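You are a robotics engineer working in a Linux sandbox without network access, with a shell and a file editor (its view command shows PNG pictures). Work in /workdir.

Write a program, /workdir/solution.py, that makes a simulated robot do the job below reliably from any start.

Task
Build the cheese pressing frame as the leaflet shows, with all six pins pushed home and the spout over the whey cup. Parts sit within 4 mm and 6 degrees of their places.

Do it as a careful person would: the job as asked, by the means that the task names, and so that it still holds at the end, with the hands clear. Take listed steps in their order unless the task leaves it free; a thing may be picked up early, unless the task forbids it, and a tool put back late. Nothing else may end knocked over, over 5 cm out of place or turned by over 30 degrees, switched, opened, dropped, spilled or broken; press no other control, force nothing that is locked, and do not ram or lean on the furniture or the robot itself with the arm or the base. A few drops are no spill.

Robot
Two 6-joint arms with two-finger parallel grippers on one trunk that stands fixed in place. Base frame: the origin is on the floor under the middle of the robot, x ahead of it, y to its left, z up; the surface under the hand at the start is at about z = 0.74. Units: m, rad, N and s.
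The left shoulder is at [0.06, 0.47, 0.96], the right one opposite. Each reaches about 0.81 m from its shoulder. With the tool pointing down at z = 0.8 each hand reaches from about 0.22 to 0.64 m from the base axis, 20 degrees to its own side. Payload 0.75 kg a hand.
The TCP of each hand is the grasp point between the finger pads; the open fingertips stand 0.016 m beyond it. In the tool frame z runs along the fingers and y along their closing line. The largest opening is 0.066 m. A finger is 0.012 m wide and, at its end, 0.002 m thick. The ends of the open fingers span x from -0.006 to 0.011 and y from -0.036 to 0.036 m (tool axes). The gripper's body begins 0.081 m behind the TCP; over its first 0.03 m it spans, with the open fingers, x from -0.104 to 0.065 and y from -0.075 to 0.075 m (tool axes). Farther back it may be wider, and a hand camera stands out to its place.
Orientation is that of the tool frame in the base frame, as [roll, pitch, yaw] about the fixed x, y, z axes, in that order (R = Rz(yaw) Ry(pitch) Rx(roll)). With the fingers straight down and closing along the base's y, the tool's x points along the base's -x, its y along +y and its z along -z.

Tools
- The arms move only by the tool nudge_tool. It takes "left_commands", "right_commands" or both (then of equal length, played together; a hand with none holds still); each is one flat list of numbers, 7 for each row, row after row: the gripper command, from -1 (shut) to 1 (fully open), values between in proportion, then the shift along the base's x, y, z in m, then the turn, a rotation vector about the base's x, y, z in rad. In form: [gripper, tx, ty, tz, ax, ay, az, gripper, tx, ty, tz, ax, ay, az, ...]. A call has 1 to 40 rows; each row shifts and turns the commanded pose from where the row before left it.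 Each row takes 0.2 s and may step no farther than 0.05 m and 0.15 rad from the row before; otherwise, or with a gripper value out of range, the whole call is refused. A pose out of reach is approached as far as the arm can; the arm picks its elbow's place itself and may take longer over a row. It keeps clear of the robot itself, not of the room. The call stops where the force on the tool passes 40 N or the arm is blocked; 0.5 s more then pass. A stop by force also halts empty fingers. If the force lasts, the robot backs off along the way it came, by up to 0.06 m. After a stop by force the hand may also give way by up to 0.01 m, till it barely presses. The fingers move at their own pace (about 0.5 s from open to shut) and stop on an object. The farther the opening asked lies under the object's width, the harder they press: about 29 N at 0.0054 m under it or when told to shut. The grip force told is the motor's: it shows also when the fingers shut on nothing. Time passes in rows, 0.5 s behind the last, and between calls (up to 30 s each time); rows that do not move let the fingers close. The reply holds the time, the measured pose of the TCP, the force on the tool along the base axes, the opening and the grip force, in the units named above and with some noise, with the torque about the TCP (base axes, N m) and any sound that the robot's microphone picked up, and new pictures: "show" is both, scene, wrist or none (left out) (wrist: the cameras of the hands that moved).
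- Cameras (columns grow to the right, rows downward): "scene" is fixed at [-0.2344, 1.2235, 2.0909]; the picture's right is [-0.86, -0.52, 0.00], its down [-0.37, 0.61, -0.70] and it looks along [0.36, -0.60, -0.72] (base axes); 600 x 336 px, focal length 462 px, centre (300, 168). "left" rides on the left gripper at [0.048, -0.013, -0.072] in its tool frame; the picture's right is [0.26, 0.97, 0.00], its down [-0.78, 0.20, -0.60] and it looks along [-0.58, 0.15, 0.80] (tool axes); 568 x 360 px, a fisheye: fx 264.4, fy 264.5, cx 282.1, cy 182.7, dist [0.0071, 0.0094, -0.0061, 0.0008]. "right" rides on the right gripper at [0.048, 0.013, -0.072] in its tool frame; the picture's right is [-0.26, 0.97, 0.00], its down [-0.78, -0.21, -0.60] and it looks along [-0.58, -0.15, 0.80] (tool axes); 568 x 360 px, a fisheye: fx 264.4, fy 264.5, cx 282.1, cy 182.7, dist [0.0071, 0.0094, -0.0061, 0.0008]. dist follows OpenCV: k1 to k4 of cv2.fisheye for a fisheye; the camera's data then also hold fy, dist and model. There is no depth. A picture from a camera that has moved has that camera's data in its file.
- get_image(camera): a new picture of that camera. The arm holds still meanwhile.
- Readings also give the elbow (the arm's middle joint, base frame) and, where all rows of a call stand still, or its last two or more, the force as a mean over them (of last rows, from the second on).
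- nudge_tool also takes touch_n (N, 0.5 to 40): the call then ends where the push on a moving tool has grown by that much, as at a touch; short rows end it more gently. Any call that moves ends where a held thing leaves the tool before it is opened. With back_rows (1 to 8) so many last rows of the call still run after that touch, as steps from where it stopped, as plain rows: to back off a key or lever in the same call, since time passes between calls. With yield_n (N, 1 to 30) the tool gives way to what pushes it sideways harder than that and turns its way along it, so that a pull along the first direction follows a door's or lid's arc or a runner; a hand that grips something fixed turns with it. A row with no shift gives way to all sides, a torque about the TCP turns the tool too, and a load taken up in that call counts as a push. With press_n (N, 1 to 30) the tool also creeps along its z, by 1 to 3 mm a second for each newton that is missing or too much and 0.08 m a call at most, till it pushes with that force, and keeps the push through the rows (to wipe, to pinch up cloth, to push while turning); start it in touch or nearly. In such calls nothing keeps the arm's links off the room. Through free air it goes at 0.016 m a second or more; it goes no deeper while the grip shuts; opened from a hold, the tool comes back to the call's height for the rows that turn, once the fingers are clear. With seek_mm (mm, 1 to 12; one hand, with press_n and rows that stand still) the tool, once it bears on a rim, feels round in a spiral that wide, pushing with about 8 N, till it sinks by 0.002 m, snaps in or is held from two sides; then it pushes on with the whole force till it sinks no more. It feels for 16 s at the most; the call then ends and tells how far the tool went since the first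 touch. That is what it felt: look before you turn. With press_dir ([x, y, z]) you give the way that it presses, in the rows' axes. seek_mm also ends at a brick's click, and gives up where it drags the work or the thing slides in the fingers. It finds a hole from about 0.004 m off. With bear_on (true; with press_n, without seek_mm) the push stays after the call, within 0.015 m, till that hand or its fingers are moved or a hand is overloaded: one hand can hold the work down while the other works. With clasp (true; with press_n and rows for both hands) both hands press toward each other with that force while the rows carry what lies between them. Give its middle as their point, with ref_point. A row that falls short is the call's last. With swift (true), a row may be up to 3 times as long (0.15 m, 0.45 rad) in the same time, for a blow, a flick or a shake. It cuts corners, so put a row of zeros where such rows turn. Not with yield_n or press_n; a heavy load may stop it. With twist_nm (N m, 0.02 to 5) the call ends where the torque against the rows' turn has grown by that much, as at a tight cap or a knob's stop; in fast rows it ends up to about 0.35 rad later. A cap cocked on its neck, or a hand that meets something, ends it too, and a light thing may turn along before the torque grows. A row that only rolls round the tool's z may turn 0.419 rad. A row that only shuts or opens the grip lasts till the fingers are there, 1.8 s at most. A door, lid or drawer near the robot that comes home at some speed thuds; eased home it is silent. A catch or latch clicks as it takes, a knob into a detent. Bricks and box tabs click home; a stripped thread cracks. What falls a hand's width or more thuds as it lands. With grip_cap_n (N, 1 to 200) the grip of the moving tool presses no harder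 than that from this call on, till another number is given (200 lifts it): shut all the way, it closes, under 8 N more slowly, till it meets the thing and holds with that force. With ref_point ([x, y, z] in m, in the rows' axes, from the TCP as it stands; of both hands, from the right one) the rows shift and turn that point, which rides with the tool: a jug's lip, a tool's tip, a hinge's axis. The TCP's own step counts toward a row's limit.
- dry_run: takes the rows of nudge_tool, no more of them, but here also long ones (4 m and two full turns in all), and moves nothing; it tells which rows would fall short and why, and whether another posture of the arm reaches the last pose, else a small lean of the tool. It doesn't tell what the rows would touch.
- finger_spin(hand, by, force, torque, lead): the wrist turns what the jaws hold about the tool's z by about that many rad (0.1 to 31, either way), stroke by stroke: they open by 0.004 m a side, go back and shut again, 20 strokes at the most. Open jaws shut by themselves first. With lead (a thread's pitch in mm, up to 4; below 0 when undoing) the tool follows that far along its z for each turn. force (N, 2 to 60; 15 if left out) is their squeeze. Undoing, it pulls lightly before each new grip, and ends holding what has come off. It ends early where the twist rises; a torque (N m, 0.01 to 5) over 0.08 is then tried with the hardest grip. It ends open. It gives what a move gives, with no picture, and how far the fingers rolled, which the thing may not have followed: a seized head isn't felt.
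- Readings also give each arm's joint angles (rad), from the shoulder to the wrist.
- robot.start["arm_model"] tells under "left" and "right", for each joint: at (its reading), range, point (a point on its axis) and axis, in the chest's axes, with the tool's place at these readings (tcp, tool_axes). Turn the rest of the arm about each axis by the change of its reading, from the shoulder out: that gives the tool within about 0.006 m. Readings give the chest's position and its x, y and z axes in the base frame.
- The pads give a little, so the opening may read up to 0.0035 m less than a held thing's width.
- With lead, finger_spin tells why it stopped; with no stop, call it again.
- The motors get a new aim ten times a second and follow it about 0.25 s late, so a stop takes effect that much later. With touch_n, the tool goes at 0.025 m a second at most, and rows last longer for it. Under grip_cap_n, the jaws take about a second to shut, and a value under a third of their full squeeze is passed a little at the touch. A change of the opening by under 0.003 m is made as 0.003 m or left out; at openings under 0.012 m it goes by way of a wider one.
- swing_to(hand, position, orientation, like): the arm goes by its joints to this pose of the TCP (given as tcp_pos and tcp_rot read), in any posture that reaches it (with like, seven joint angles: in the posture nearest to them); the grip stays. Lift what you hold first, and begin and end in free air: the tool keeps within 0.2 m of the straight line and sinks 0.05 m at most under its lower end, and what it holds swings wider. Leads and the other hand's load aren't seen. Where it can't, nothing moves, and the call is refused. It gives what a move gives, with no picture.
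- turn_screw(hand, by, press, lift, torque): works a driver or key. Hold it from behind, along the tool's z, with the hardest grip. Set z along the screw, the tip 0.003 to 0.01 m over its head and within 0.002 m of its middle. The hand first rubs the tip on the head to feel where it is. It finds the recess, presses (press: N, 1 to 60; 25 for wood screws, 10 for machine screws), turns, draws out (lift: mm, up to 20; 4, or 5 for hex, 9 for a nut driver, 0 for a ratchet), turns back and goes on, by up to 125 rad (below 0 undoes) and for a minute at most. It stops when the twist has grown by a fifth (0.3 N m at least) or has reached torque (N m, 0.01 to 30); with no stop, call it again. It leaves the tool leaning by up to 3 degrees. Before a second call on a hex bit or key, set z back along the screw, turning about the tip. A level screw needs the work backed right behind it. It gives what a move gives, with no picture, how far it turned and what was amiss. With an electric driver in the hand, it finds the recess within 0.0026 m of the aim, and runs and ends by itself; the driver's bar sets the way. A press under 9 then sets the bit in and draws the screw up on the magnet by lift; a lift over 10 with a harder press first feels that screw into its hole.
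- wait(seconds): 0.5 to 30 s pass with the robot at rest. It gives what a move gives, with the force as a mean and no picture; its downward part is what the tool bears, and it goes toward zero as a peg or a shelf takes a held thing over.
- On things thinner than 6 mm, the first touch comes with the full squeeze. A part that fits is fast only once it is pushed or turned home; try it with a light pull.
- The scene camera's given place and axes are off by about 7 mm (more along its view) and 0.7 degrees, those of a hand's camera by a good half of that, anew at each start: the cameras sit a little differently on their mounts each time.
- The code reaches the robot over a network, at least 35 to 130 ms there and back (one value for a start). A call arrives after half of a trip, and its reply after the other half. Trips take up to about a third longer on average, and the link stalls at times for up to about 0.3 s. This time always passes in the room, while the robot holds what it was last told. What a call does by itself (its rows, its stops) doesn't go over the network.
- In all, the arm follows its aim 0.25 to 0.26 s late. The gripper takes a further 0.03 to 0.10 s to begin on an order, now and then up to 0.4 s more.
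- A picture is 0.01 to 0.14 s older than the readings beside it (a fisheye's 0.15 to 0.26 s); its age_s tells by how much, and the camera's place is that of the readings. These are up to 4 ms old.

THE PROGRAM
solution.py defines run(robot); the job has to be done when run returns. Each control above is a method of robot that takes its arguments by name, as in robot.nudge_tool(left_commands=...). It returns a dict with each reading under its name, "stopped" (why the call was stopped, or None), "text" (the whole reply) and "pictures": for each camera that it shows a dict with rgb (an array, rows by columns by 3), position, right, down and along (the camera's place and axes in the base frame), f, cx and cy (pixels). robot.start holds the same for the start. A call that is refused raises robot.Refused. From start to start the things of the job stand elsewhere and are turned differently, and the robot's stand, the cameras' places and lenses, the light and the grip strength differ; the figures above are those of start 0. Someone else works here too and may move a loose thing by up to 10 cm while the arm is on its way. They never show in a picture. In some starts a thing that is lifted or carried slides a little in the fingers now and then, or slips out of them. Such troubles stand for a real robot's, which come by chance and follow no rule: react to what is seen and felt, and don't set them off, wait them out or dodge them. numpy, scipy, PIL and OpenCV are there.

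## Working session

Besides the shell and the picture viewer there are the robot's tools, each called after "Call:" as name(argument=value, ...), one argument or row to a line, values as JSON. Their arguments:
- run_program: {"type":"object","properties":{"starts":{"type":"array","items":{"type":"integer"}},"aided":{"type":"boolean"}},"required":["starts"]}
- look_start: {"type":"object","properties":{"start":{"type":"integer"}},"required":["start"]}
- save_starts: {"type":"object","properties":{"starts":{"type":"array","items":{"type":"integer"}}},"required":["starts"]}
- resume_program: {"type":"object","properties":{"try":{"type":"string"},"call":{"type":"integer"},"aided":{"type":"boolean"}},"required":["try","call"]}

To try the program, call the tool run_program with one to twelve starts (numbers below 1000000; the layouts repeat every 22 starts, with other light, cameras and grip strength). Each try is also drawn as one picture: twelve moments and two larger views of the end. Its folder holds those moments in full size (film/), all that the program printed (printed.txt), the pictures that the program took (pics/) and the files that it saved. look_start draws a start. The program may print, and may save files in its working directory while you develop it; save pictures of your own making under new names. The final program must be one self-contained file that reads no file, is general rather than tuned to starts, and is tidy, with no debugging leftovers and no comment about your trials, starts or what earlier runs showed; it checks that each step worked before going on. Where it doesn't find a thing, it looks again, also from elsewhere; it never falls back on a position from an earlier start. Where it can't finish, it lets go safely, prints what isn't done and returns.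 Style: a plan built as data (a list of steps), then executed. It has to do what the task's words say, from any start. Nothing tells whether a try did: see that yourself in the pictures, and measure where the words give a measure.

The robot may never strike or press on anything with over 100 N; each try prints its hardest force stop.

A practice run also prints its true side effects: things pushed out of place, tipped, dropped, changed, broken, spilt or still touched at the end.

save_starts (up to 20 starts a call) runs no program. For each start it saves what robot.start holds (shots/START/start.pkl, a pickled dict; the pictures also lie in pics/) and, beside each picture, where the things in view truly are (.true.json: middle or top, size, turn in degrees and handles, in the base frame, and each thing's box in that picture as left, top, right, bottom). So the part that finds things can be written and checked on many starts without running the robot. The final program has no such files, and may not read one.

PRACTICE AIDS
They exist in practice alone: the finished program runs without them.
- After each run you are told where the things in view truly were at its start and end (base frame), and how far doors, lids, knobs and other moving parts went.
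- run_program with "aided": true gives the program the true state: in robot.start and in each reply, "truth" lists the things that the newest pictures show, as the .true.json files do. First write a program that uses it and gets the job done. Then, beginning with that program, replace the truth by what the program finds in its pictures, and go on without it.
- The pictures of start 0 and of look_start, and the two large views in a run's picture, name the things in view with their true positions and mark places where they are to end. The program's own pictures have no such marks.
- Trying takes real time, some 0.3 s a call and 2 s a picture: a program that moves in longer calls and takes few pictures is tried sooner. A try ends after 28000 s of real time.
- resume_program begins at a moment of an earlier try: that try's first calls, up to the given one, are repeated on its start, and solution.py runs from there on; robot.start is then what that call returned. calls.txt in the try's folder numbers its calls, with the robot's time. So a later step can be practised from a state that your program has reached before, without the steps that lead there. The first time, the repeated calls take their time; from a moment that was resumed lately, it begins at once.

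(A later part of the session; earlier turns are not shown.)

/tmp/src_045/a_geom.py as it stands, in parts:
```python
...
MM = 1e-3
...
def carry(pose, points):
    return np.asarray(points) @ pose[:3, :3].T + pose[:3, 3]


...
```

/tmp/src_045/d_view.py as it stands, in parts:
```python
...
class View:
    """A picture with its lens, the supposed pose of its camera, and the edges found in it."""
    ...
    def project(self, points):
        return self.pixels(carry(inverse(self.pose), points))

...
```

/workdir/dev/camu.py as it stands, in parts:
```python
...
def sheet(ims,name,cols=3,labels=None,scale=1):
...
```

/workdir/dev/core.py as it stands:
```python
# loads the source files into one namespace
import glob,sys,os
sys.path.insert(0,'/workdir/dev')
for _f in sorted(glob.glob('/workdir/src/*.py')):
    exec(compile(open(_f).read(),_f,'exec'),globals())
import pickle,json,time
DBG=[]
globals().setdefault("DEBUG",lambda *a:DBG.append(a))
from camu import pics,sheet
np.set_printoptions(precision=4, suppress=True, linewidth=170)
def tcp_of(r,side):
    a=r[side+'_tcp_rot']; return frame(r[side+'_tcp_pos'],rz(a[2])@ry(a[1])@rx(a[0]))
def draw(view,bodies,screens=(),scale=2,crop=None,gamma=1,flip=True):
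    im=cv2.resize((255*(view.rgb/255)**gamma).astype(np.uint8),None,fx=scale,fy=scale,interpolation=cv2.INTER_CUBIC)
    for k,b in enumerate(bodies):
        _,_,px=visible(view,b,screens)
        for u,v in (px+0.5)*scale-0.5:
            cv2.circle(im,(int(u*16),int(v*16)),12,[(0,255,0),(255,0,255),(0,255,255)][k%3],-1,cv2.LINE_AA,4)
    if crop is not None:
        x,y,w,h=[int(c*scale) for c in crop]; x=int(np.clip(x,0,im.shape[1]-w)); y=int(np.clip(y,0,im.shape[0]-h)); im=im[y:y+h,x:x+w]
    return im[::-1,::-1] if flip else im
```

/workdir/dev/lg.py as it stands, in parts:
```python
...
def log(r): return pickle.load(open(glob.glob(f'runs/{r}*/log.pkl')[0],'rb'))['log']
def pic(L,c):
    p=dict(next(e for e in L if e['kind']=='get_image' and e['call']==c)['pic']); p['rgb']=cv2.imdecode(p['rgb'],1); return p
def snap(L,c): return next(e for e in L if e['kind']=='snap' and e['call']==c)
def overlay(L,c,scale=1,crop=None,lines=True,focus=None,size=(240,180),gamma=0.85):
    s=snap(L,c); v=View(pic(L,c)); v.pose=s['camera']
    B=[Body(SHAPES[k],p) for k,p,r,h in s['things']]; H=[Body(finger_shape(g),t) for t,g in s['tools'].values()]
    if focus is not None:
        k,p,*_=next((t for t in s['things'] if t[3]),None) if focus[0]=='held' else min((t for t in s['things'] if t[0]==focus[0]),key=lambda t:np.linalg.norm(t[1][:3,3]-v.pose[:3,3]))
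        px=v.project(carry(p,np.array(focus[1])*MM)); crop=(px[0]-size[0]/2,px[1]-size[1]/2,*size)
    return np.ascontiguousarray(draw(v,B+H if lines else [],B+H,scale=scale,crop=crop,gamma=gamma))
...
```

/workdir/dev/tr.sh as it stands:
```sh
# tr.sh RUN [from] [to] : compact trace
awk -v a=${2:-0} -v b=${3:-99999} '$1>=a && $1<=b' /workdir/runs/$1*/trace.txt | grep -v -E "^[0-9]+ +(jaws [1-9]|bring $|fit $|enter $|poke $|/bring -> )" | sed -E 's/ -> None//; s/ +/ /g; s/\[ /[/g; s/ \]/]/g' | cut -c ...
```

View /workdir/runs/046_start89/film.png

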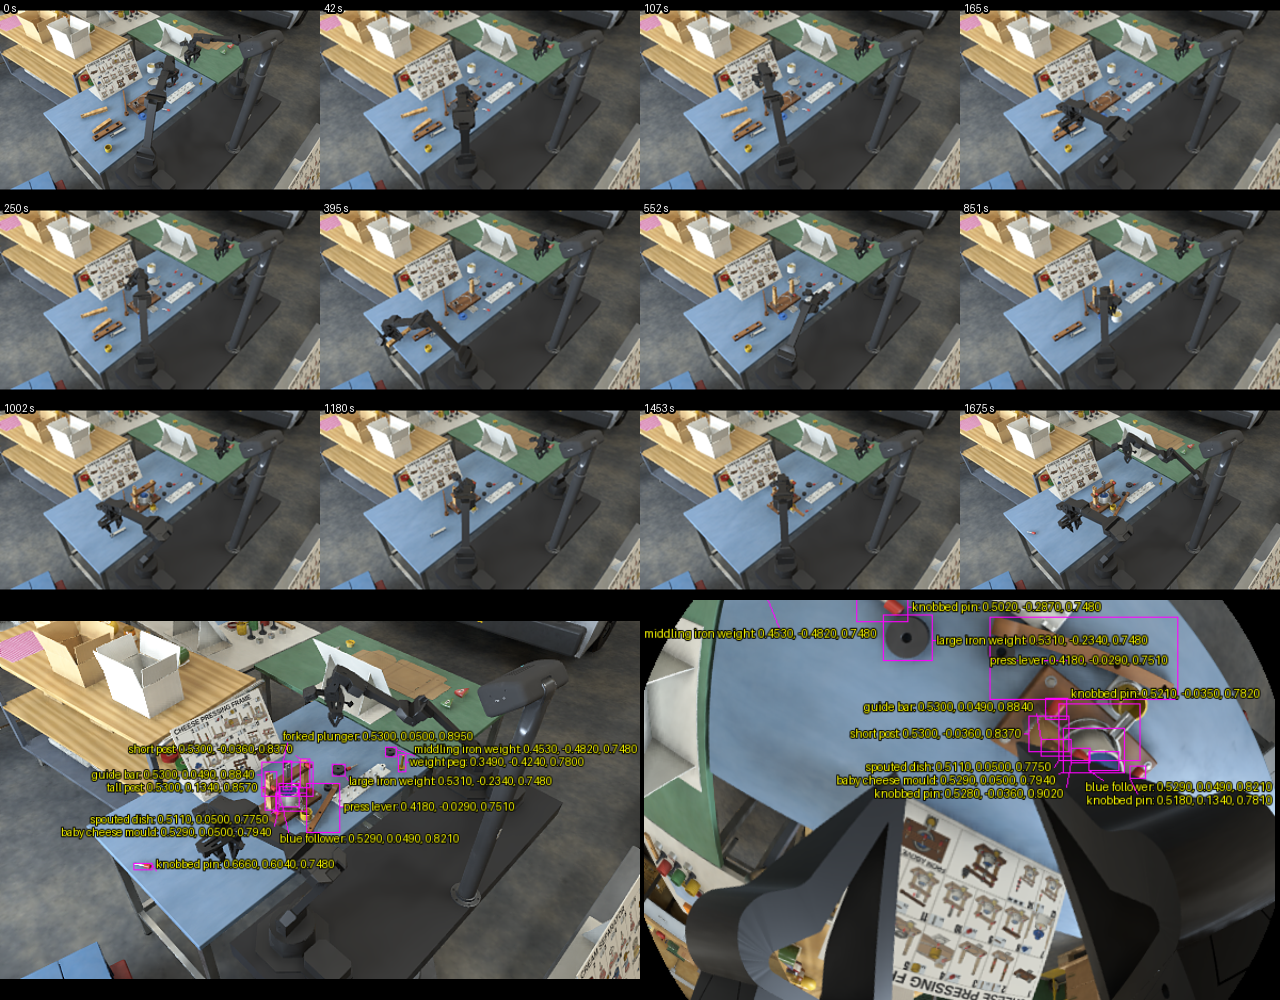

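```bash
cd /workdir; bash dev/tr.sh 046 226 240 | cut -c1-170; echo; bash dev/tr.sh 046 545 652 | cut -c1-150
```

```text
226 steer err[1.2 -1.4 0.4 -0.2 0.1 -0.2]
227 steer err[-1. -0.2 -0.5 -0.2 0.1 -0.1]
228 steer err[1.2 0.9 -0.2 -0.1 0.1 -0.]
229 push 0.4N err[-0.7 0.5 0.2 0. 0. -0.1]
230 push 0.6N err[0.1 0.6 0.2 0. -0. -0.1]
231 push 0.6N err[-0.2 0.6 -0.1 0.1 -0. -0.1]
231 slide 25.0m -> 25.1m 
232 push 0.4N err[-1.3 0.6 0.4 0.1 -0. -0.2]
233 push 0.8N err[-1.1 0.7 0.9 -0. -0.2 -0.1]
234 push 1.1N err[-2. 0.6 1. -0.1 -0.2 -0.2]
235 push 1.8N err[-1.7 0.1 0.2 -0.2 -0.1 -0.2]
235 slide 0.5m -> 2.1m 
238 glide err[-2.3 -1.5 2.6 -0.2 -0.6 -0.4]
239 look l 6 dtool [-0.1 -0.1 -0.1]
239 review -> True off[-1.5 0.1 0.5] rot[0. -2.2 -0.2] h1.5
239 ==== STEP cup call 239
239 next_move cup -> move cup 0.4 
239 take cup left c0.0+0.0 w43 gap63 z[0 21 -98] x[0 98 21] at[0 -5 26] [37. 51.5 74.]

545 look l 13 held:True dtool [-0.2 0. 0.] dheld [0.1 0. -0. -0. 0.2 -0.]
545 steady 
546 steer err[0.8 0.5 0.6 0.1 0.3 0.3]
547 steer err[-1.4 -0.2 -0.6 0.2 0.3 0.2]
548 steer err[-0.3 -0.9 0. 0.1 0.4 0.2]
549 steer err[0.7 0.2 -0.1 0.2 0.4 0.2]
550 push 0.4N err[2.1 1.6 1.2 0. -0.1 -0.1]
551 push 0.4N err[-0. 0.1 0.9 0.1 0. 0.1]
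551 slide 25.0m -> 25.1m 
552 push 0.4N err[-0.8 0.2 1. 0. 0.1 0.1]
553 push 0.7N err[1.7 1.1 1.1 0. 0.2 0.1]
554 push 0.4N err[-0.1 0.4 1.2 0.1 0.3 -0.]
554 slide 0.5m -> 0.6m 
557 glide err[0. 1.4 2.7 0.2 -0.1 0.1]
558 look l 11 dtool [0.1 0.4 0.3]
558 review -> True off[-3. -0.1 0.2] rot[-0. -2.7 0.5] h3.1
559 jaws 0.0m 0.0
560 travel_to err[-1.2 0.9 -1.9 -0.3 0.3 0.1]
561 look l 12 dtool [-0.1 0.1 -0.1]
562 steer err[-0.6 -1.1 0.6 -0. 0.4 -0.3]
563 steer err[-0.2 -1.1 0.5 0. 0.4 -0.4]
564 push 1.0N err[0.6 1.2 -0.9 0.2 0.2 -0.2]
565 push 1.0N err[-1.3 -0.2 -1.3 0.1 0.1 -0.1]
565 slide -3.0m -> -1.7m 
567 steer err[0.4 0.2 2.6 0. 0.2 -0.]
568 glide err[1.6 -0.8 -0.9 0.3 -0. -0.3]
569 /poke -> <<run_path>.Hand object at 0x7f2796cca270> 
570 look l 12 dtool [-0.3 0.3 -0.]
570 review -> True off[-2.8 -0.2 -0.] rot[-0. -3. 0.6] h2.8
571 jaws 0.0m 0.0
572 travel_to err[-1.9 -0.6 -1. -0. 0.3 0.1]
573 look l 12 dtool [-0. -0.1 0.3]
574 steer err[1. -0.6 -0.4 0.2 0.4 -0.1]
575 steer err[0.4 0.9 0. 0.3 0.4 -0.1]
576 push 3.0N err[0.8 2. -0.2 -0.2 0. 0.2]
577 push 3.0N err[-1.6 -0.1 -0.7 -0.3 0.2 0.3]
578 push 5.8N err[-1.1 -0.5 -0.2 -0.3 0.2 0.3]
579 push 7.0N err[-1. -2.1 0.7 -0.5 0.1 -0.2]
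579 slide -9.0m -> -2.5m 
581 steer err[-1.2 2.3 1.6 -0.4 0.4 0.]
582 glide err[0.5 -2.2 0.3 -0.1 -0.1 -0.2]
583 /poke -> <<run_path>.Hand object at 0x7f2796cca270> 
584 look l 12 dtool [-0.4 0.3 -0.]
584 review -> True off[-4.1 -0.3 -0.3] rot[0. -3.3 0.2] h4.1
585 jaws 0.0m 0.0
586 travel_to err[0. -1.2 -1. 0.1 -0. -0.1]
587 look l 12 dtool [0.2 0.2 -0.]
588 steer err[1.4 1.3 0.6 0.4 0.1 -0.1]
589 steer err[-1.2 -0.7 -1.3 0.5 0.1 -0.2]
590 push 0.4N err[0.3 0.1 -0.4 0.1 0. 0.2]
591 push 1.0N err[-1.5 0.4 -0.3 -0. 0.3 0.1]
591 slide -3.0m -> -1.4m 
593 steer err[0.6 -0.4 3.6 0.2 0.7 0.2]
594 glide err[-1.5 1.8 0. 0.1 -0.3 0.1]
595 /poke -> <<run_path>.Hand object at 0x7f2796cca270> 
596 look l 12 dtool [-0.4 0. 0.2]
596 review -> True off[-3.6 -0.2 0.] rot[-0. -3.2 0.7] h3.6
596 /fit !! Setback('the pin is not in its place')
596 SETBACK the pin is not in its place
596 ==== STEP left bar pin call 596
596 next_move pin -> move pin 0.2 
596 take pin left c0.0+0.0 w16 gap36 z[50 0 -87] x[-87 0 -50] at[-16 0 12] None
597 travel_to err[-0.1 1. -1.3 0.2 0.3 0.1]
599 look l 10 dtool [0.1 0.2 0.1]
601 glide err[0.3 -0.9 0.9 -0.4 -0.3 0.2]
602 look l 9 dtool [-0.1 0.1 -0.2]
603 glide err[-0.5 0.2 -2.6 0.1 0.1 0.2]
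604 steer err[0.2 0. 0.8 0.2 0.1 0.1]
605 steer err[0.6 0.2 -0.9 0.1 0.2 0.]
606 jaws 0.0m 14.4
607 look l 9 held:True dtool [0.1 0. 0.1] dheld [0.3 0. 0.2 -0.1 -0.2 -0.2]
608 push 0.4N err[0.2 -0.4 1.3 -0.2 0.3 -0.2]
608 slide 0.5m -> 0.4m 
611 glide err[0.3 -0.2 4.4 -0.3 -0.1 -0.1]
612 look l 10 dtool [-0.3 0.4 0.3]
612 review -> True off[-3.3 -0.2 0.] rot[-0.1 -3.1 1.2] h3.4
613 jaws 0.0m 0.0
614 travel_to err[-1.1 0.3 -5.3 -0. 0.3 -0.2]
615 look l 12 dtool [0.1 -0. 0.4]
616 steer err[0.1 -0.3 2. 0.1 0.5 -0.4]
617 steer err[0.3 -0.6 0.5 0.2 0.6 -0.4]
618 push 1.0N err[0.4 0.5 0.2 0.1 -0.2 -0.1]
619 push 1.0N err[-1.5 -1.5 -1.1 0. 0.1 -0.2]
619 slide -3.0m -> -1.5m 
621 steer err[0.1 -0.4 2. 0.2 0.3 -0.1]
622 glide err[-1. 1.2 -1.3 0.3 0.1 -0.2]
623 /poke -> <<run_path>.Hand object at 0x7f2796cca270> 
624 look l 12 dtool [-0.3 0.4 -0.3]
624 review -> True off[-3.5 0. -0.2] rot[-0. -3. 0.2] h3.6
625 jaws 0.0m 0.0
626 travel_to err[-0.2 0.2 -0.6 0.2 -0.1 -0.1]
627 look l 12 dtool [0.1 -0.2 0.3]
628 steer err[0.9 -1.4 -0. 0.1 -0.1 -0.2]
629 steer err[-0.6 -0. 0.2 0.1 0. -0.2]
630 push 0.4N err[0.7 0.2 -0.3 0.1 0.1 0.1]
631 push 3.0N err[-0.4 -2.3 -0.2 -0.3 0.3 0.]
632 push 3.2N err[-1.3 -2.4 -0.6 0.1 0.3 -0.2]
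633 push 6.1N err[0.4 -6. -0.6 -1. -0.2 -0.7]
634 push 5.9N err[-0.9 -4.9 -0.4 -0.7 0.1 -0.3]
635 push 7.0N err[-1.2 -5.3 -1.2 -0.5 -0. -0.3]
635 slide -9.0m -> -4.6m 
637 steer err[2.2 -0.9 2.4 -0.3 0.4 -0.3]
638 glide err[-1.3 0.3 -1.2 0.2 -0.1 0.1]
639 /poke -> <<run_path>.Hand object at 0x7f2796cca270> 
640 look l 11 -pin dtool [-0.1 0.3 -0.2]
640 review -> True off[-3.1 -0.1 -0.1] rot[0.1 -2.5 -2.2] h3.1
641 jaws 0.0m 0.0
642 travel_to err[2.5 0.4 -1.5 -0.3 0.2 -0.1]
643 look l 10 dtool [0.1 0.2 -0.2]
644 steer err[-1.1 0.4 0. -0. 0.3 -0.2]
645 steer err[-0.8 -0.5 0.3 -0. 0.3 -0.3]
646 push 1.0N err[0.8 0.9 -0.2 0.3 0.2 0.3]
647 push 1.0N err[-2.1 -2.3 -0.6 0.2 0.1 0.]
647 slide -3.0m -> -0.9m 
649 steer err[1. -1.8 1.6 0.7 0.1 0.2]
650 glide err[-0.6 2. 0. 0.3 0.2 0.2]
651 /poke -> <<run_path>.Hand object at 0x7f2796cca270> 
652 look l 12 dtool [-0.2 0.4 0.2]
652 review -> True off[-2.8 0. -0.1] rot[-0. -2.8 0.5] h2.9
652 ==== STEP plunger call 652
652 next_move plunger -> move plunger 0.5 
652 take plunger left c0.0+0.4 w19 gap39 z[0 80 -60] x[0 60 80] at[0 -11 112] [42.7 32.8 75.]
```

```bash
cd /workdir; bash dev/tr.sh 046 683 812 | cut -c1-150
```

```text
683 look l 15 dtool [-0.1 0.4 -0.6]
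683 review -> True off[-0.1 1.2 0.8] rot[-0.8 0. -0.3] h0.8
683 ==== STEP lever call 683
683 next_move lever -> move pin 2.1 via [34.2 -0.6 74.8] 
683 take pin right c0.0+0.4 w22 gap42 z[0 0 -100] x[0 100 0] at[-11 -3 20] MK [36.2 -27.6 74.8]
686 travel_to err[-1. 1.2 1.3 0.1 -0.1 0.3]
688 look r 3 dtool [0.2 -1.8 -0.1]
690 glide err[-0.9 -0.3 -0.8 0. 0.2 -0.1]
691 look r 3 dtool [0.1 -0.7 -0.2]
692 glide err[1.8 0. -0.4 -0.1 0. -0.1]
693 steer err[1.7 0.6 0.2 0.5 -0.8 0.1]
694 steer err[-0.3 0.5 0.7 0.5 -0.8 0.2]
695 jaws 0.0m 20.8
696 glide err[-0.2 0.6 0.6 -0.2 0.1 0.1]
697 look r 3 held:True dtool [0.1 -0.9 0.3] dheld [-0.2 -0.5 0.1 2.3 -0.3 0.7]
697 put pin [34.2 -0.6 74.8]
699 travel_to err[-1.5 -1.1 -1. -0.1 -0.1 0.]
700 look r 3 held:True dtool [-0.8 0.5 0.3] dheld [0.4 0.1 -0.6 -0.3 0.2 -0.2]
701 glide err[0.4 2.2 -0.3 0.2 0.3 -0.4]
702 push 0.7N err[0.3 -1.3 0.7 -0.3 0. -0.]
705 glide err[0.8 0.7 2. 0.1 -0.2 0.1]
706 look r 3 dtool [-0. -0.8 0.1]
706 ==== STEP lever call 706
706 next_move lever -> move lever 7.2 via [38.3 9.8 74.] 
706 take lever left c0.2+2.5 w11 gap31 z[38 37 -85] x[-15 93 34] at[-5 -54 22] MK [65.6 15.3 74.]
710 travel_to err[-0.3 -1.8 1.5 0. -0.3 0.]
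712 look l 10 dtool [0.2 0.8 0.4]
714 glide err[0.8 0.4 0.4 -0. 0.1 0.2]
715 look l 9 dtool [0.1 0.1 -0.1]
716 glide err[0.4 -1. 0.9 -0.1 0.2 0.1]
717 steer err[-0.7 0.6 1.6 -0. 0.2 0.]
718 steer err[1.6 1.8 -0.1 -0.1 0.3 0.4]
719 jaws 0.0m 9.6
720 glide err[-2.1 0.3 -3.8 0.2 0. -0.5]
721 look l 10 held:True dtool [0. 0.5 0.2] dheld [1.3 4.1 -5.2 -23.1 1.2 -9.9]
721 put lever [38.3 9.8 74.]
721 /bring !! Setback('the lever cannot be placed as it is held')
721 /put !! Setback('the lever cannot be placed as it is held')
721 SETBACK the lever cannot be placed as it is held
722 jaws 0.0m 9.6
722 ==== STEP lever call 722
722 next_move lever -> move lever 3.6 via [32.7 19.8 74.] 
722 put lever [32.7 19.8 74.]
725 travel_to err[-0.4 -0.7 0.4 -0.6 0. -0.]
726 look l 4 held:True dtool [0.9 0.3 -0.3] dheld [0.9 -0.2 0.9 -0. 0.8 0.1]
727 glide err[-0.9 2.2 -1.7 0.5 0.3 -0.4]
728 push 0.7N err[0.1 0.4 1.4 0.1 -0.1 0.2]
731 glide err[-1. -0.2 -0.1 0.1 -0.1 0.3]
732 look l 7 dtool [-1.4 -0.1 1.]
732 ==== STEP lever call 732
732 next_move lever -> move lever 1.8 
732 take lever right c0.0+1.5 w32 gap52 z[24 29 -93] x[-60 -71 -37] at[0 -151 20] [32.4 20.1 74.1]
735 travel_to err[0.9 -0.1 1.6 -0.2 -0.2 0.4]
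737 look r 12 dtool [-1. -0.1 0.4]
739 glide err[-0.8 -0.9 -1.1 0.2 -0. -0.]
740 look r 7 dtool [-0.1 -0.3 -0.1]
741 glide err[0.4 0.9 1.2 0.1 0.2 -0.4]
742 steer err[0.6 0.5 0.6 -0.1 0.3 -0.5]
743 steer err[0.9 -1.1 -0.8 -0.3 0.4 -0.5]
744 jaws 0.0m 30.8
745 glide err[-0.7 0.1 1.1 0.1 0.2 0.]
746 look r 6 held:True dtool [-0.4 -0.3 0.6] dheld [0.5 1.1 0.6 -0. 0.3 -0.5]
748 travel_to err[0.5 -0.2 -2.9 -0.2 -0. -0.1]
749 look r 14 held:True dtool [-0.9 0.5 0.3] dheld [0.4 0.5 0.2 -0.1 0.2 -0.2]
750 glide err[0.2 0.9 4. 0.2 -0.2 0.1]
751 look r 13 held:True dtool [-0.1 0.1 -0.1] dheld [-0.1 0.1 -0.3 -0. -0.1 -0.]
751 steady 
752 steer err[0.7 -0.1 7.5 0.7 -0.7 0.4]
753 steer err[-0.9 -0.9 -3. 0.5 -0.5 0.3]
754 steer err[0.4 0.2 4.6 0.9 -1. 0.2]
755 steer err[0.1 0.1 1.6 0.9 -0.9 0.2]
756 push 0.4N err[-0.1 -0.4 -1. 0.2 -0. -0.5]
756 slide 16.8m -> 16.4m 
757 push 0.4N err[-0.9 -1.2 -4. -0.1 0.2 -0.5]
757 slide 2.0m -> -2.3m 
758 look r 12 held:True dtool [-0. 0.2 0.1] dheld [-5.3 1. -15.9 -0.6 -8. -0.2]
761 look l 11 dtool [-0.4 1.3 0.4]
762 look l 11 dtool [0. 0.1 -0.]
762 steady 
763 push 0.1N err[-0.1 0.5 -15.6 -1. 1.2 0.1]
764 steer err[-4.5 -0.7 -3.6 -1.1 1.1 -0.3]
765 steer err[-7.1 -1.7 -4.1 -1.4 1.4 -0.3]
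766 steer err[-6.8 -1.5 -3.4 -1.4 1.4 -0.3]
767 steer err[-5.6 -0. -0.4 -1.1 1.1 -0.2]
768 look l 10 dtool [-0.1 0. -0.1]
769 push 0.1N err[-30.9 -26.6 -25.2 -0.7 0.9 0.4]
771 steer !! Setback('the right arm was held up')
771 /steady !! Setback('the right arm was held up')
771 /fit !! Setback('the right arm was held up')
771 SETBACK the right arm was held up
772 jaws 0.0m 30.4
772 ==== STEP pivot pin call 772
772 next_move pin -> move pin 0.5 
772 take pin left c0.0+0.1 w16 gap36 z[37 0 -93] x[-93 0 -37] at[-14 0 12] [34.1 -0.6 74.9]
774 travel_to err[-1.5 3.2 -2.6 0.4 0.6 0.2]
775 look l 9 dtool [-0.6 0.4 0.6]
777 glide err[1. -1.9 3.5 -0.4 -0.7 0.1]
778 look l 6 dtool [-0. 0.1 0.]
779 glide err[0.6 -1.1 -2.2 -0.4 -0.1 -0.4]
780 steer err[-0.6 0.8 0.7 -0.2 0.2 -0.4]
781 steer err[0. 0. 0.5 -0.3 0.1 -0.4]
782 jaws 0.0m 14.4
783 glide err[1.3 0.6 0.1 0.4 -0.1 0.4]
784 look l 5 held:True dtool [-0.3 0. -0.1] dheld [-0.7 -0.1 -0.2 0.2 0.8 0.5]
786 travel_to err[0.3 -0.4 2.2 -0.2 -0. 0.1]
787 look l 16 held:True dtool [-0.3 0.6 0.5] dheld [0.1 -0. -0.2 0.1 -0.7 0.2]
788 glide err[0.3 0.2 -2.1 0.4 0.1 0.]
789 look l 16 held:True dtool [0.3 -0. -0.4] dheld [-0.1 0. 0.1 -0. -0.3 -0.]
789 steady 
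791 steer !! Setback('the right arm was held up')
791 /steady !! Setback('the right arm was held up')
791 /enter !! Setback('the right arm was held up')
791 /fit !! Setback('the right arm was held up')
791 SETBACK the right arm was held up
792 jaws 0.0m 14.4
793 jaws 0.0m 30.4
793 ==== STEP pivot pin call 793
793 next_move pin -> move pin 0.3 
794 travel_to err[-2.3 -0.5 2.2 -0.3 -0.1 0.3]
795 look l 15 held:True dtool [-0.2 0.4 0.5] dheld [-0.1 0. 0.2 0. 0.2 0.]
796 glide err[0.4 -0.6 -1.7 -0.2 0.2 -0.]
797 look l 14 -pin held:True dtool [0.1 -0.2 -0.1] dheld [0.1 0. -0. -0. 0.2 -0.1]
797 steady 
798 push 0.1N err[-32.8 -22.4 -24.3 -1. 0.8 0.9]
800 steer !! Setback('the right arm was held up')
800 /steady !! Setback('the right arm was held up')
800 /enter !! Setback('the right arm was held up')
800 /fit !! Setback('the right arm was held up')
800 SETBACK the right arm was held up
801 jaws 0.0m 14.4
802 jaws 0.0m 30.4
802 ==== STEP pivot pin call 802
802 next_move pin -> move pin 0.4 
803 travel_to err[0.6 1.1 1.7 0. -0.3 -0.2]
804 look l 16 held:True dtool [-0.1 0.1 -0.2] dheld [0.1 -0. -0.2 0. -0.2 0.]
805 glide err[-1.4 0.1 -2.2 0.1 0.3 -0.2]
806 look l 16 held:True dtool [-0.1 -0. -0.1] dheld [0. 0. 0.2 -0. 0.5 -0.]
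806 steady 
807 push 0.1N err[-27.4 -24.9 -5.9 0.8 -1. -0.3]
809 steer !! Setback('the right arm was held up')
809 /steady !! Setback('the right arm was held up')
809 /enter !! Setback('the right arm was held up')
809 /fit !! Setback('the right arm was held up')
809 SETBACK the right arm was held up
810 jaws 0.0m 14.4
811 jaws 0.0m 30.4
811 ==== STEP pivot pin call 811
811 next_move pin -> move pin 0.9 
```

```bash
cd /workdir; cat > /tmp/t5.py <<'E'
import sys; sys.path.insert(0,'/workdir/dev')
from lg import *
L=log('046'); ims=[]
for c in (558,570,584,652):
    s=snap(L,c); v=View(pic(L,c)); v.pose=s['camera']
    post=next(t for t in s['things'] if t[0]=='tall post'); px=v.project(carry(post[1],np.array([0,0,142])*MM)-[0.012,0,0])
    print(c,np.round(post[1][:3,3]*1e3,1),np.round(carry(post[1],np.array([0,0,142])*MM)*1e3,1),[np.round(t[1][:3,3]*1e3,1) for t in s['things'] if t[0]=='pin' and t[1][2,3]>0.88 and t[1][1,3]>0.1])
    ims.append([overlay(L,c,3,(px[0]-55,px[1]-60,110,120),lines=l) for l in (False,True)])
sheet([i[0] for i in ims]+[i[1] for i in ims],'v/a.png',4,[558,570,584,652]*2)
E
python /tmp/t5.py
```

```text
558 [532.5 143.5 760.8] [531.3 143.2 902.7] [array([517.7, 143.1, 902.6])]
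570 [532.6 143.4 760.7] [531.3 144.1 902.7] [array([517.9, 143.8, 902.3])]
584 [532.8 143.2 760.6] [531.2 144.2 902.6] [array([516.6, 143.8, 901.9])]
652 [533.6 142.6 760.3] [531.9 143.8 902.3] [array([518.5, 143.8, 901.9])]
```

View /workdir/v/a.png

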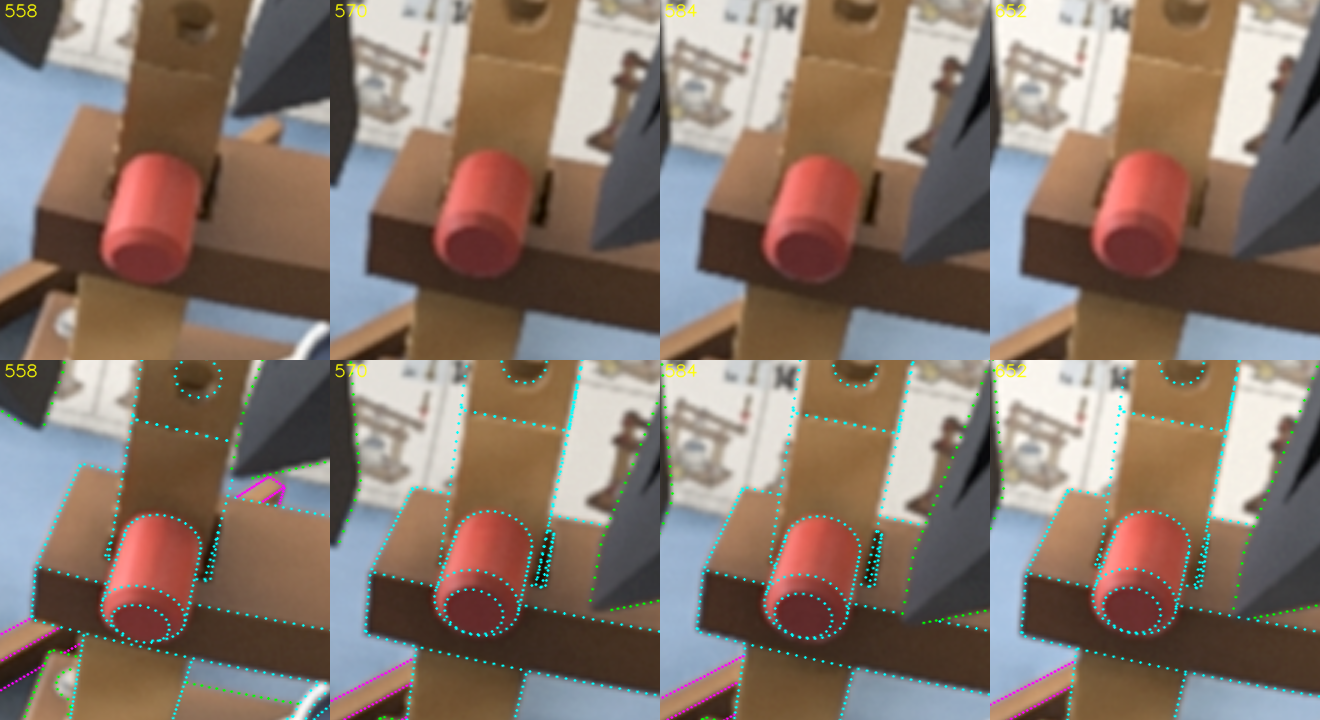

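```bash
cd /workdir; python dev/lg.py 046 751 758 762 768 789 806 c=3 s=1 ; python - <<'E'
from PIL import Image; print(Image.open('/workdir/v/a.png').size)
E
```

```text
(1704, 720)
```

View /workdir/v/a.png

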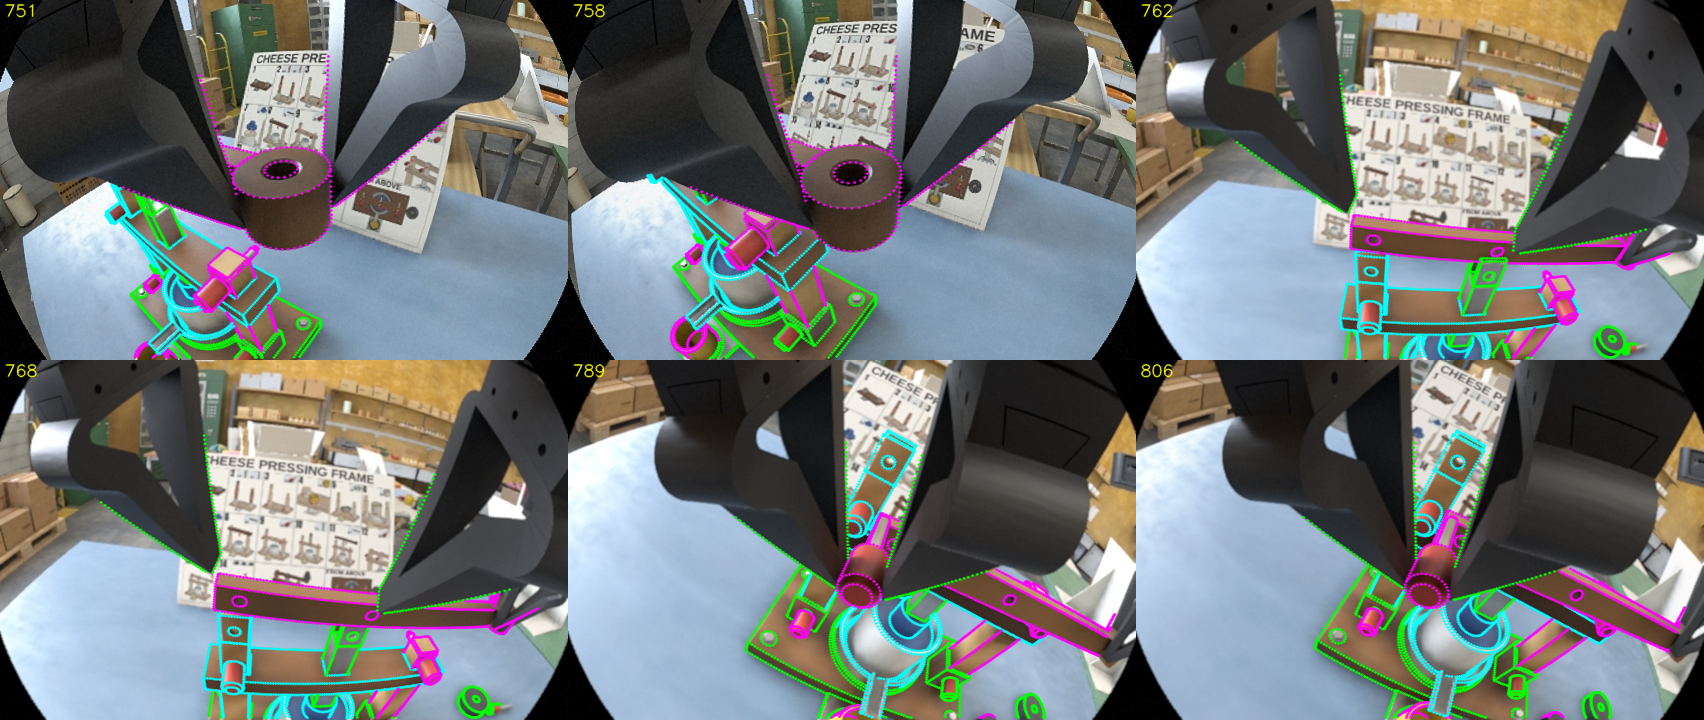

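```bash
cd /workdir; grep -n -A12 "steadying" src/e_parts.py | head -40; grep -n -B1 -A22 "def lever\|def plunger\|def post" src/e_parts.py | head -90
```

```text
152:    "neighbour": block_shape(200, 150, 280, 200, -150), "steadying hand": block_shape(90, 140, 220, 0, -160),
153-    "robot": robot_shape(), "leaflet": leaflet_shape(), "base": base_shape(), "pin rest": rack_shape(),
154-    "tall post": post_shape(True), "short post": post_shape(False), "guide bar": bar_shape(),
155-    "plunger": plunger_shape(), "lever": lever_shape(), "pin": pin_shape(), "dish": dish_shape(),
156-    "cup": round_shape(2, (0, 31.2, 21.7, 18.3), (0, 3, 18.3, -1)),
157-    "mould": round_shape(3, (0, 59.9, 38.1, 34.3), (0, 41.9, 34.3, -1)),
158-    "follower": round_shape(2, (0, 7.2, 33.4, 0), (7.2, 30, 15.7, 0)),
159-    "peg": round_shape(1.5, (0, 15.2, 5.1, 0), (15.2, 19, 14.8, 0), (19, 80.5, 5.2, 0)),
160-    "large weight": round_shape(2, (0, 16, 27, 6.2)), "middling weight": round_shape(2, (0, 16, 22, 6.2)),
161-    "small weight": round_shape(2, (0, 16, 17, 6.2)),
162-}
163-FIXED = ("base", "pin rest")
33-
34:def post_shape(tall):
35-    shape = Shape()
36-    for x, y, _ in shape.square(12.3, 12.3, 0.2):
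37-        shape.line((x, y, 0), (x * 1.05, y * 1.05, 12))
38-        shape.line((x * 1.05, y * 1.05, 12), (x * 1.05, y * 1.05, 114.8))
39-    shape.square(12.9, 12.9, 114.8)
40-    shape.solid(12.3, 12.3, 0, 12)
41-    shape.solid(12.9, 12.9, 12, 114.8)
42-    holes(shape, 12.9, 22)
43-    holes(shape, 10.6, 142.2)
44-    shape.box(10.6, 10.6, 114.8, 168.5 if tall else 151.6)
45-    if tall:
46-        fork(shape, 10.6, 168.5, 194.6, 180.6)
47-    else:
48-        shape.square(10.1, 10.1, 154.8)
49-        shape.solid(10.1, 10.1, 151, 154.8)
50-    return shape
51-
52-
53-def bar_shape():
54-    shape = Shape()
55-    shape.prism((18.9, 109.6, 0.2), (18.9, 109.6, 17.6))
56-    start = -109.6
--
66-
67:def plunger_shape():
68-    shape = Shape()
69-    shape.box(9.4, 9.4, 0.1, 93)
70-    fork(shape, 9.7, 93, 118.8, 104)
71-    return shape
72-
73-
74:def lever_shape():
75-    shape = Shape()
76-    shape.box(5.4, 117.4, 0, 20.6, y=-17.6)
77-    shape.disc(0, 20.6, 16, 5.4, y=-150.2)
78-    for y in (0, 85):
79-        holes(shape, 5.4, 10.8, y=y)
80-    return shape
81-
82-
83-def pin_shape():
84-    shape = Shape(1.5)
85-    shape.tube((-19.4, 0, 0), (0, 0, 0), 7.9)
86-    shape.tube((-21.9, 0, 0), (-19.4, 0, 0), 5.4, ends=(True, False), sides=False)
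87-    shape.tube((0, 0, 0), (36.5, 0, 0), 3.05, ends=(False, True))
88-    shape.outline((36.5, 0, 0), (40, 0, 0), 3.05, 1.4)
89-    shape.tube((36.5, 0, 0), (40, 0, 0), 1.4, ends=(False, True), sides=False)
90-    return shape
91-
92-
93-def dish_shape():
94-    shape = Shape(3)
95-    shape.disc(0, 19.4, 50, 46.4, ends=(False, True))
96-    shape.circle((0, 0, 0), EZ, 50)
```

```bash
cd /workdir; cat > /tmp/t6.py <<'E'
import sys; sys.path.insert(0,'/workdir/dev')
from lg import *
np.set_printoptions(precision=1,suppress=True,linewidth=160)
for run in ('032','033','034','035','036','044'):
  try: L=log(run)
  except Exception as e: continue
  prev=None
  for e in L:
    if e['kind']=='snap':
        lv=[t for t in e['things'] if t[0]=='lever' and t[1][2,3]>0.9 and t[2]]
        pl=[t for t in e['things'] if t[0]=='plunger']
        if lv and pl:
            p=lv[0][1]; ang=np.degrees(np.arcsin(p[2,1])); rel=(p[:3,3]-carry(pl[0][1],[0,0,0.094]))*1e3
            if prev is None or abs(ang-prev)>1.0: print(run,e['call'],lv[0][3],f'{ang:.1f}',rel,'plunger tilt',np.degrees(pl[0][1][:2,2])); prev=ang
E
python /tmp/t6.py; grep -h "press lever" runs/04[4]*/*.txt | head -3 | cut -c1-300
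```

```text
034 603 right -2.8 [-0.7 -0.  48.3] plunger tilt [-0.4  1. ]
034 605 right -0.4 [-3.5 -0.1 45.8] plunger tilt [-0.4  0.8]
034 718 None 0.9 [ 0.4 -1.6 -0.8] plunger tilt [-0.6  0.2]
034 783 None 2.3 [-0.1 -1.1 -0.9] plunger tilt [-0.6 -0.3]
034 845 None 3.3 [-0.3 -0.9 -1. ] plunger tilt [-0.5 -0.8]
035 851 None 3.1 [-0.1  0.2 -1.1] plunger tilt [-0.7 -1.4]
036 851 None 3.0 [-0.3  0.2 -1.1] plunger tilt [-0.6 -1.4]
044 722 right -0.6 [ 0.6  2.7 50.5] plunger tilt [-0.2  0.2]
044 731 right -3.0 [  0.5  -1.2 -10.6] plunger tilt [-0.2  0.2]
044 750 right -1.7 [-3.   3.5 14.6] plunger tilt [-0.4 -0.2]
044 776 None 5.2 [ 0.3  0.1 -2.2] plunger tilt [-0.2 -1.1]
044 778 None 8.4 [0.3 0.2 0.1] plunger tilt [-0.3 -1. ]
044 794 left 9.8 [ 0.   0.5 -0.1] plunger tilt [-0.3 -0.8]
044 801 None 1.6 [-0.1  0.7 -0.3] plunger tilt [-0.2 -0.8]
044 897 None 3.3 [-0.1 -0.6 -2.5] plunger tilt [ 0. -0.]
044 920 None 5.3 [ 0.1 -0.4 -2.5] plunger tilt [ 0. -0.]
```

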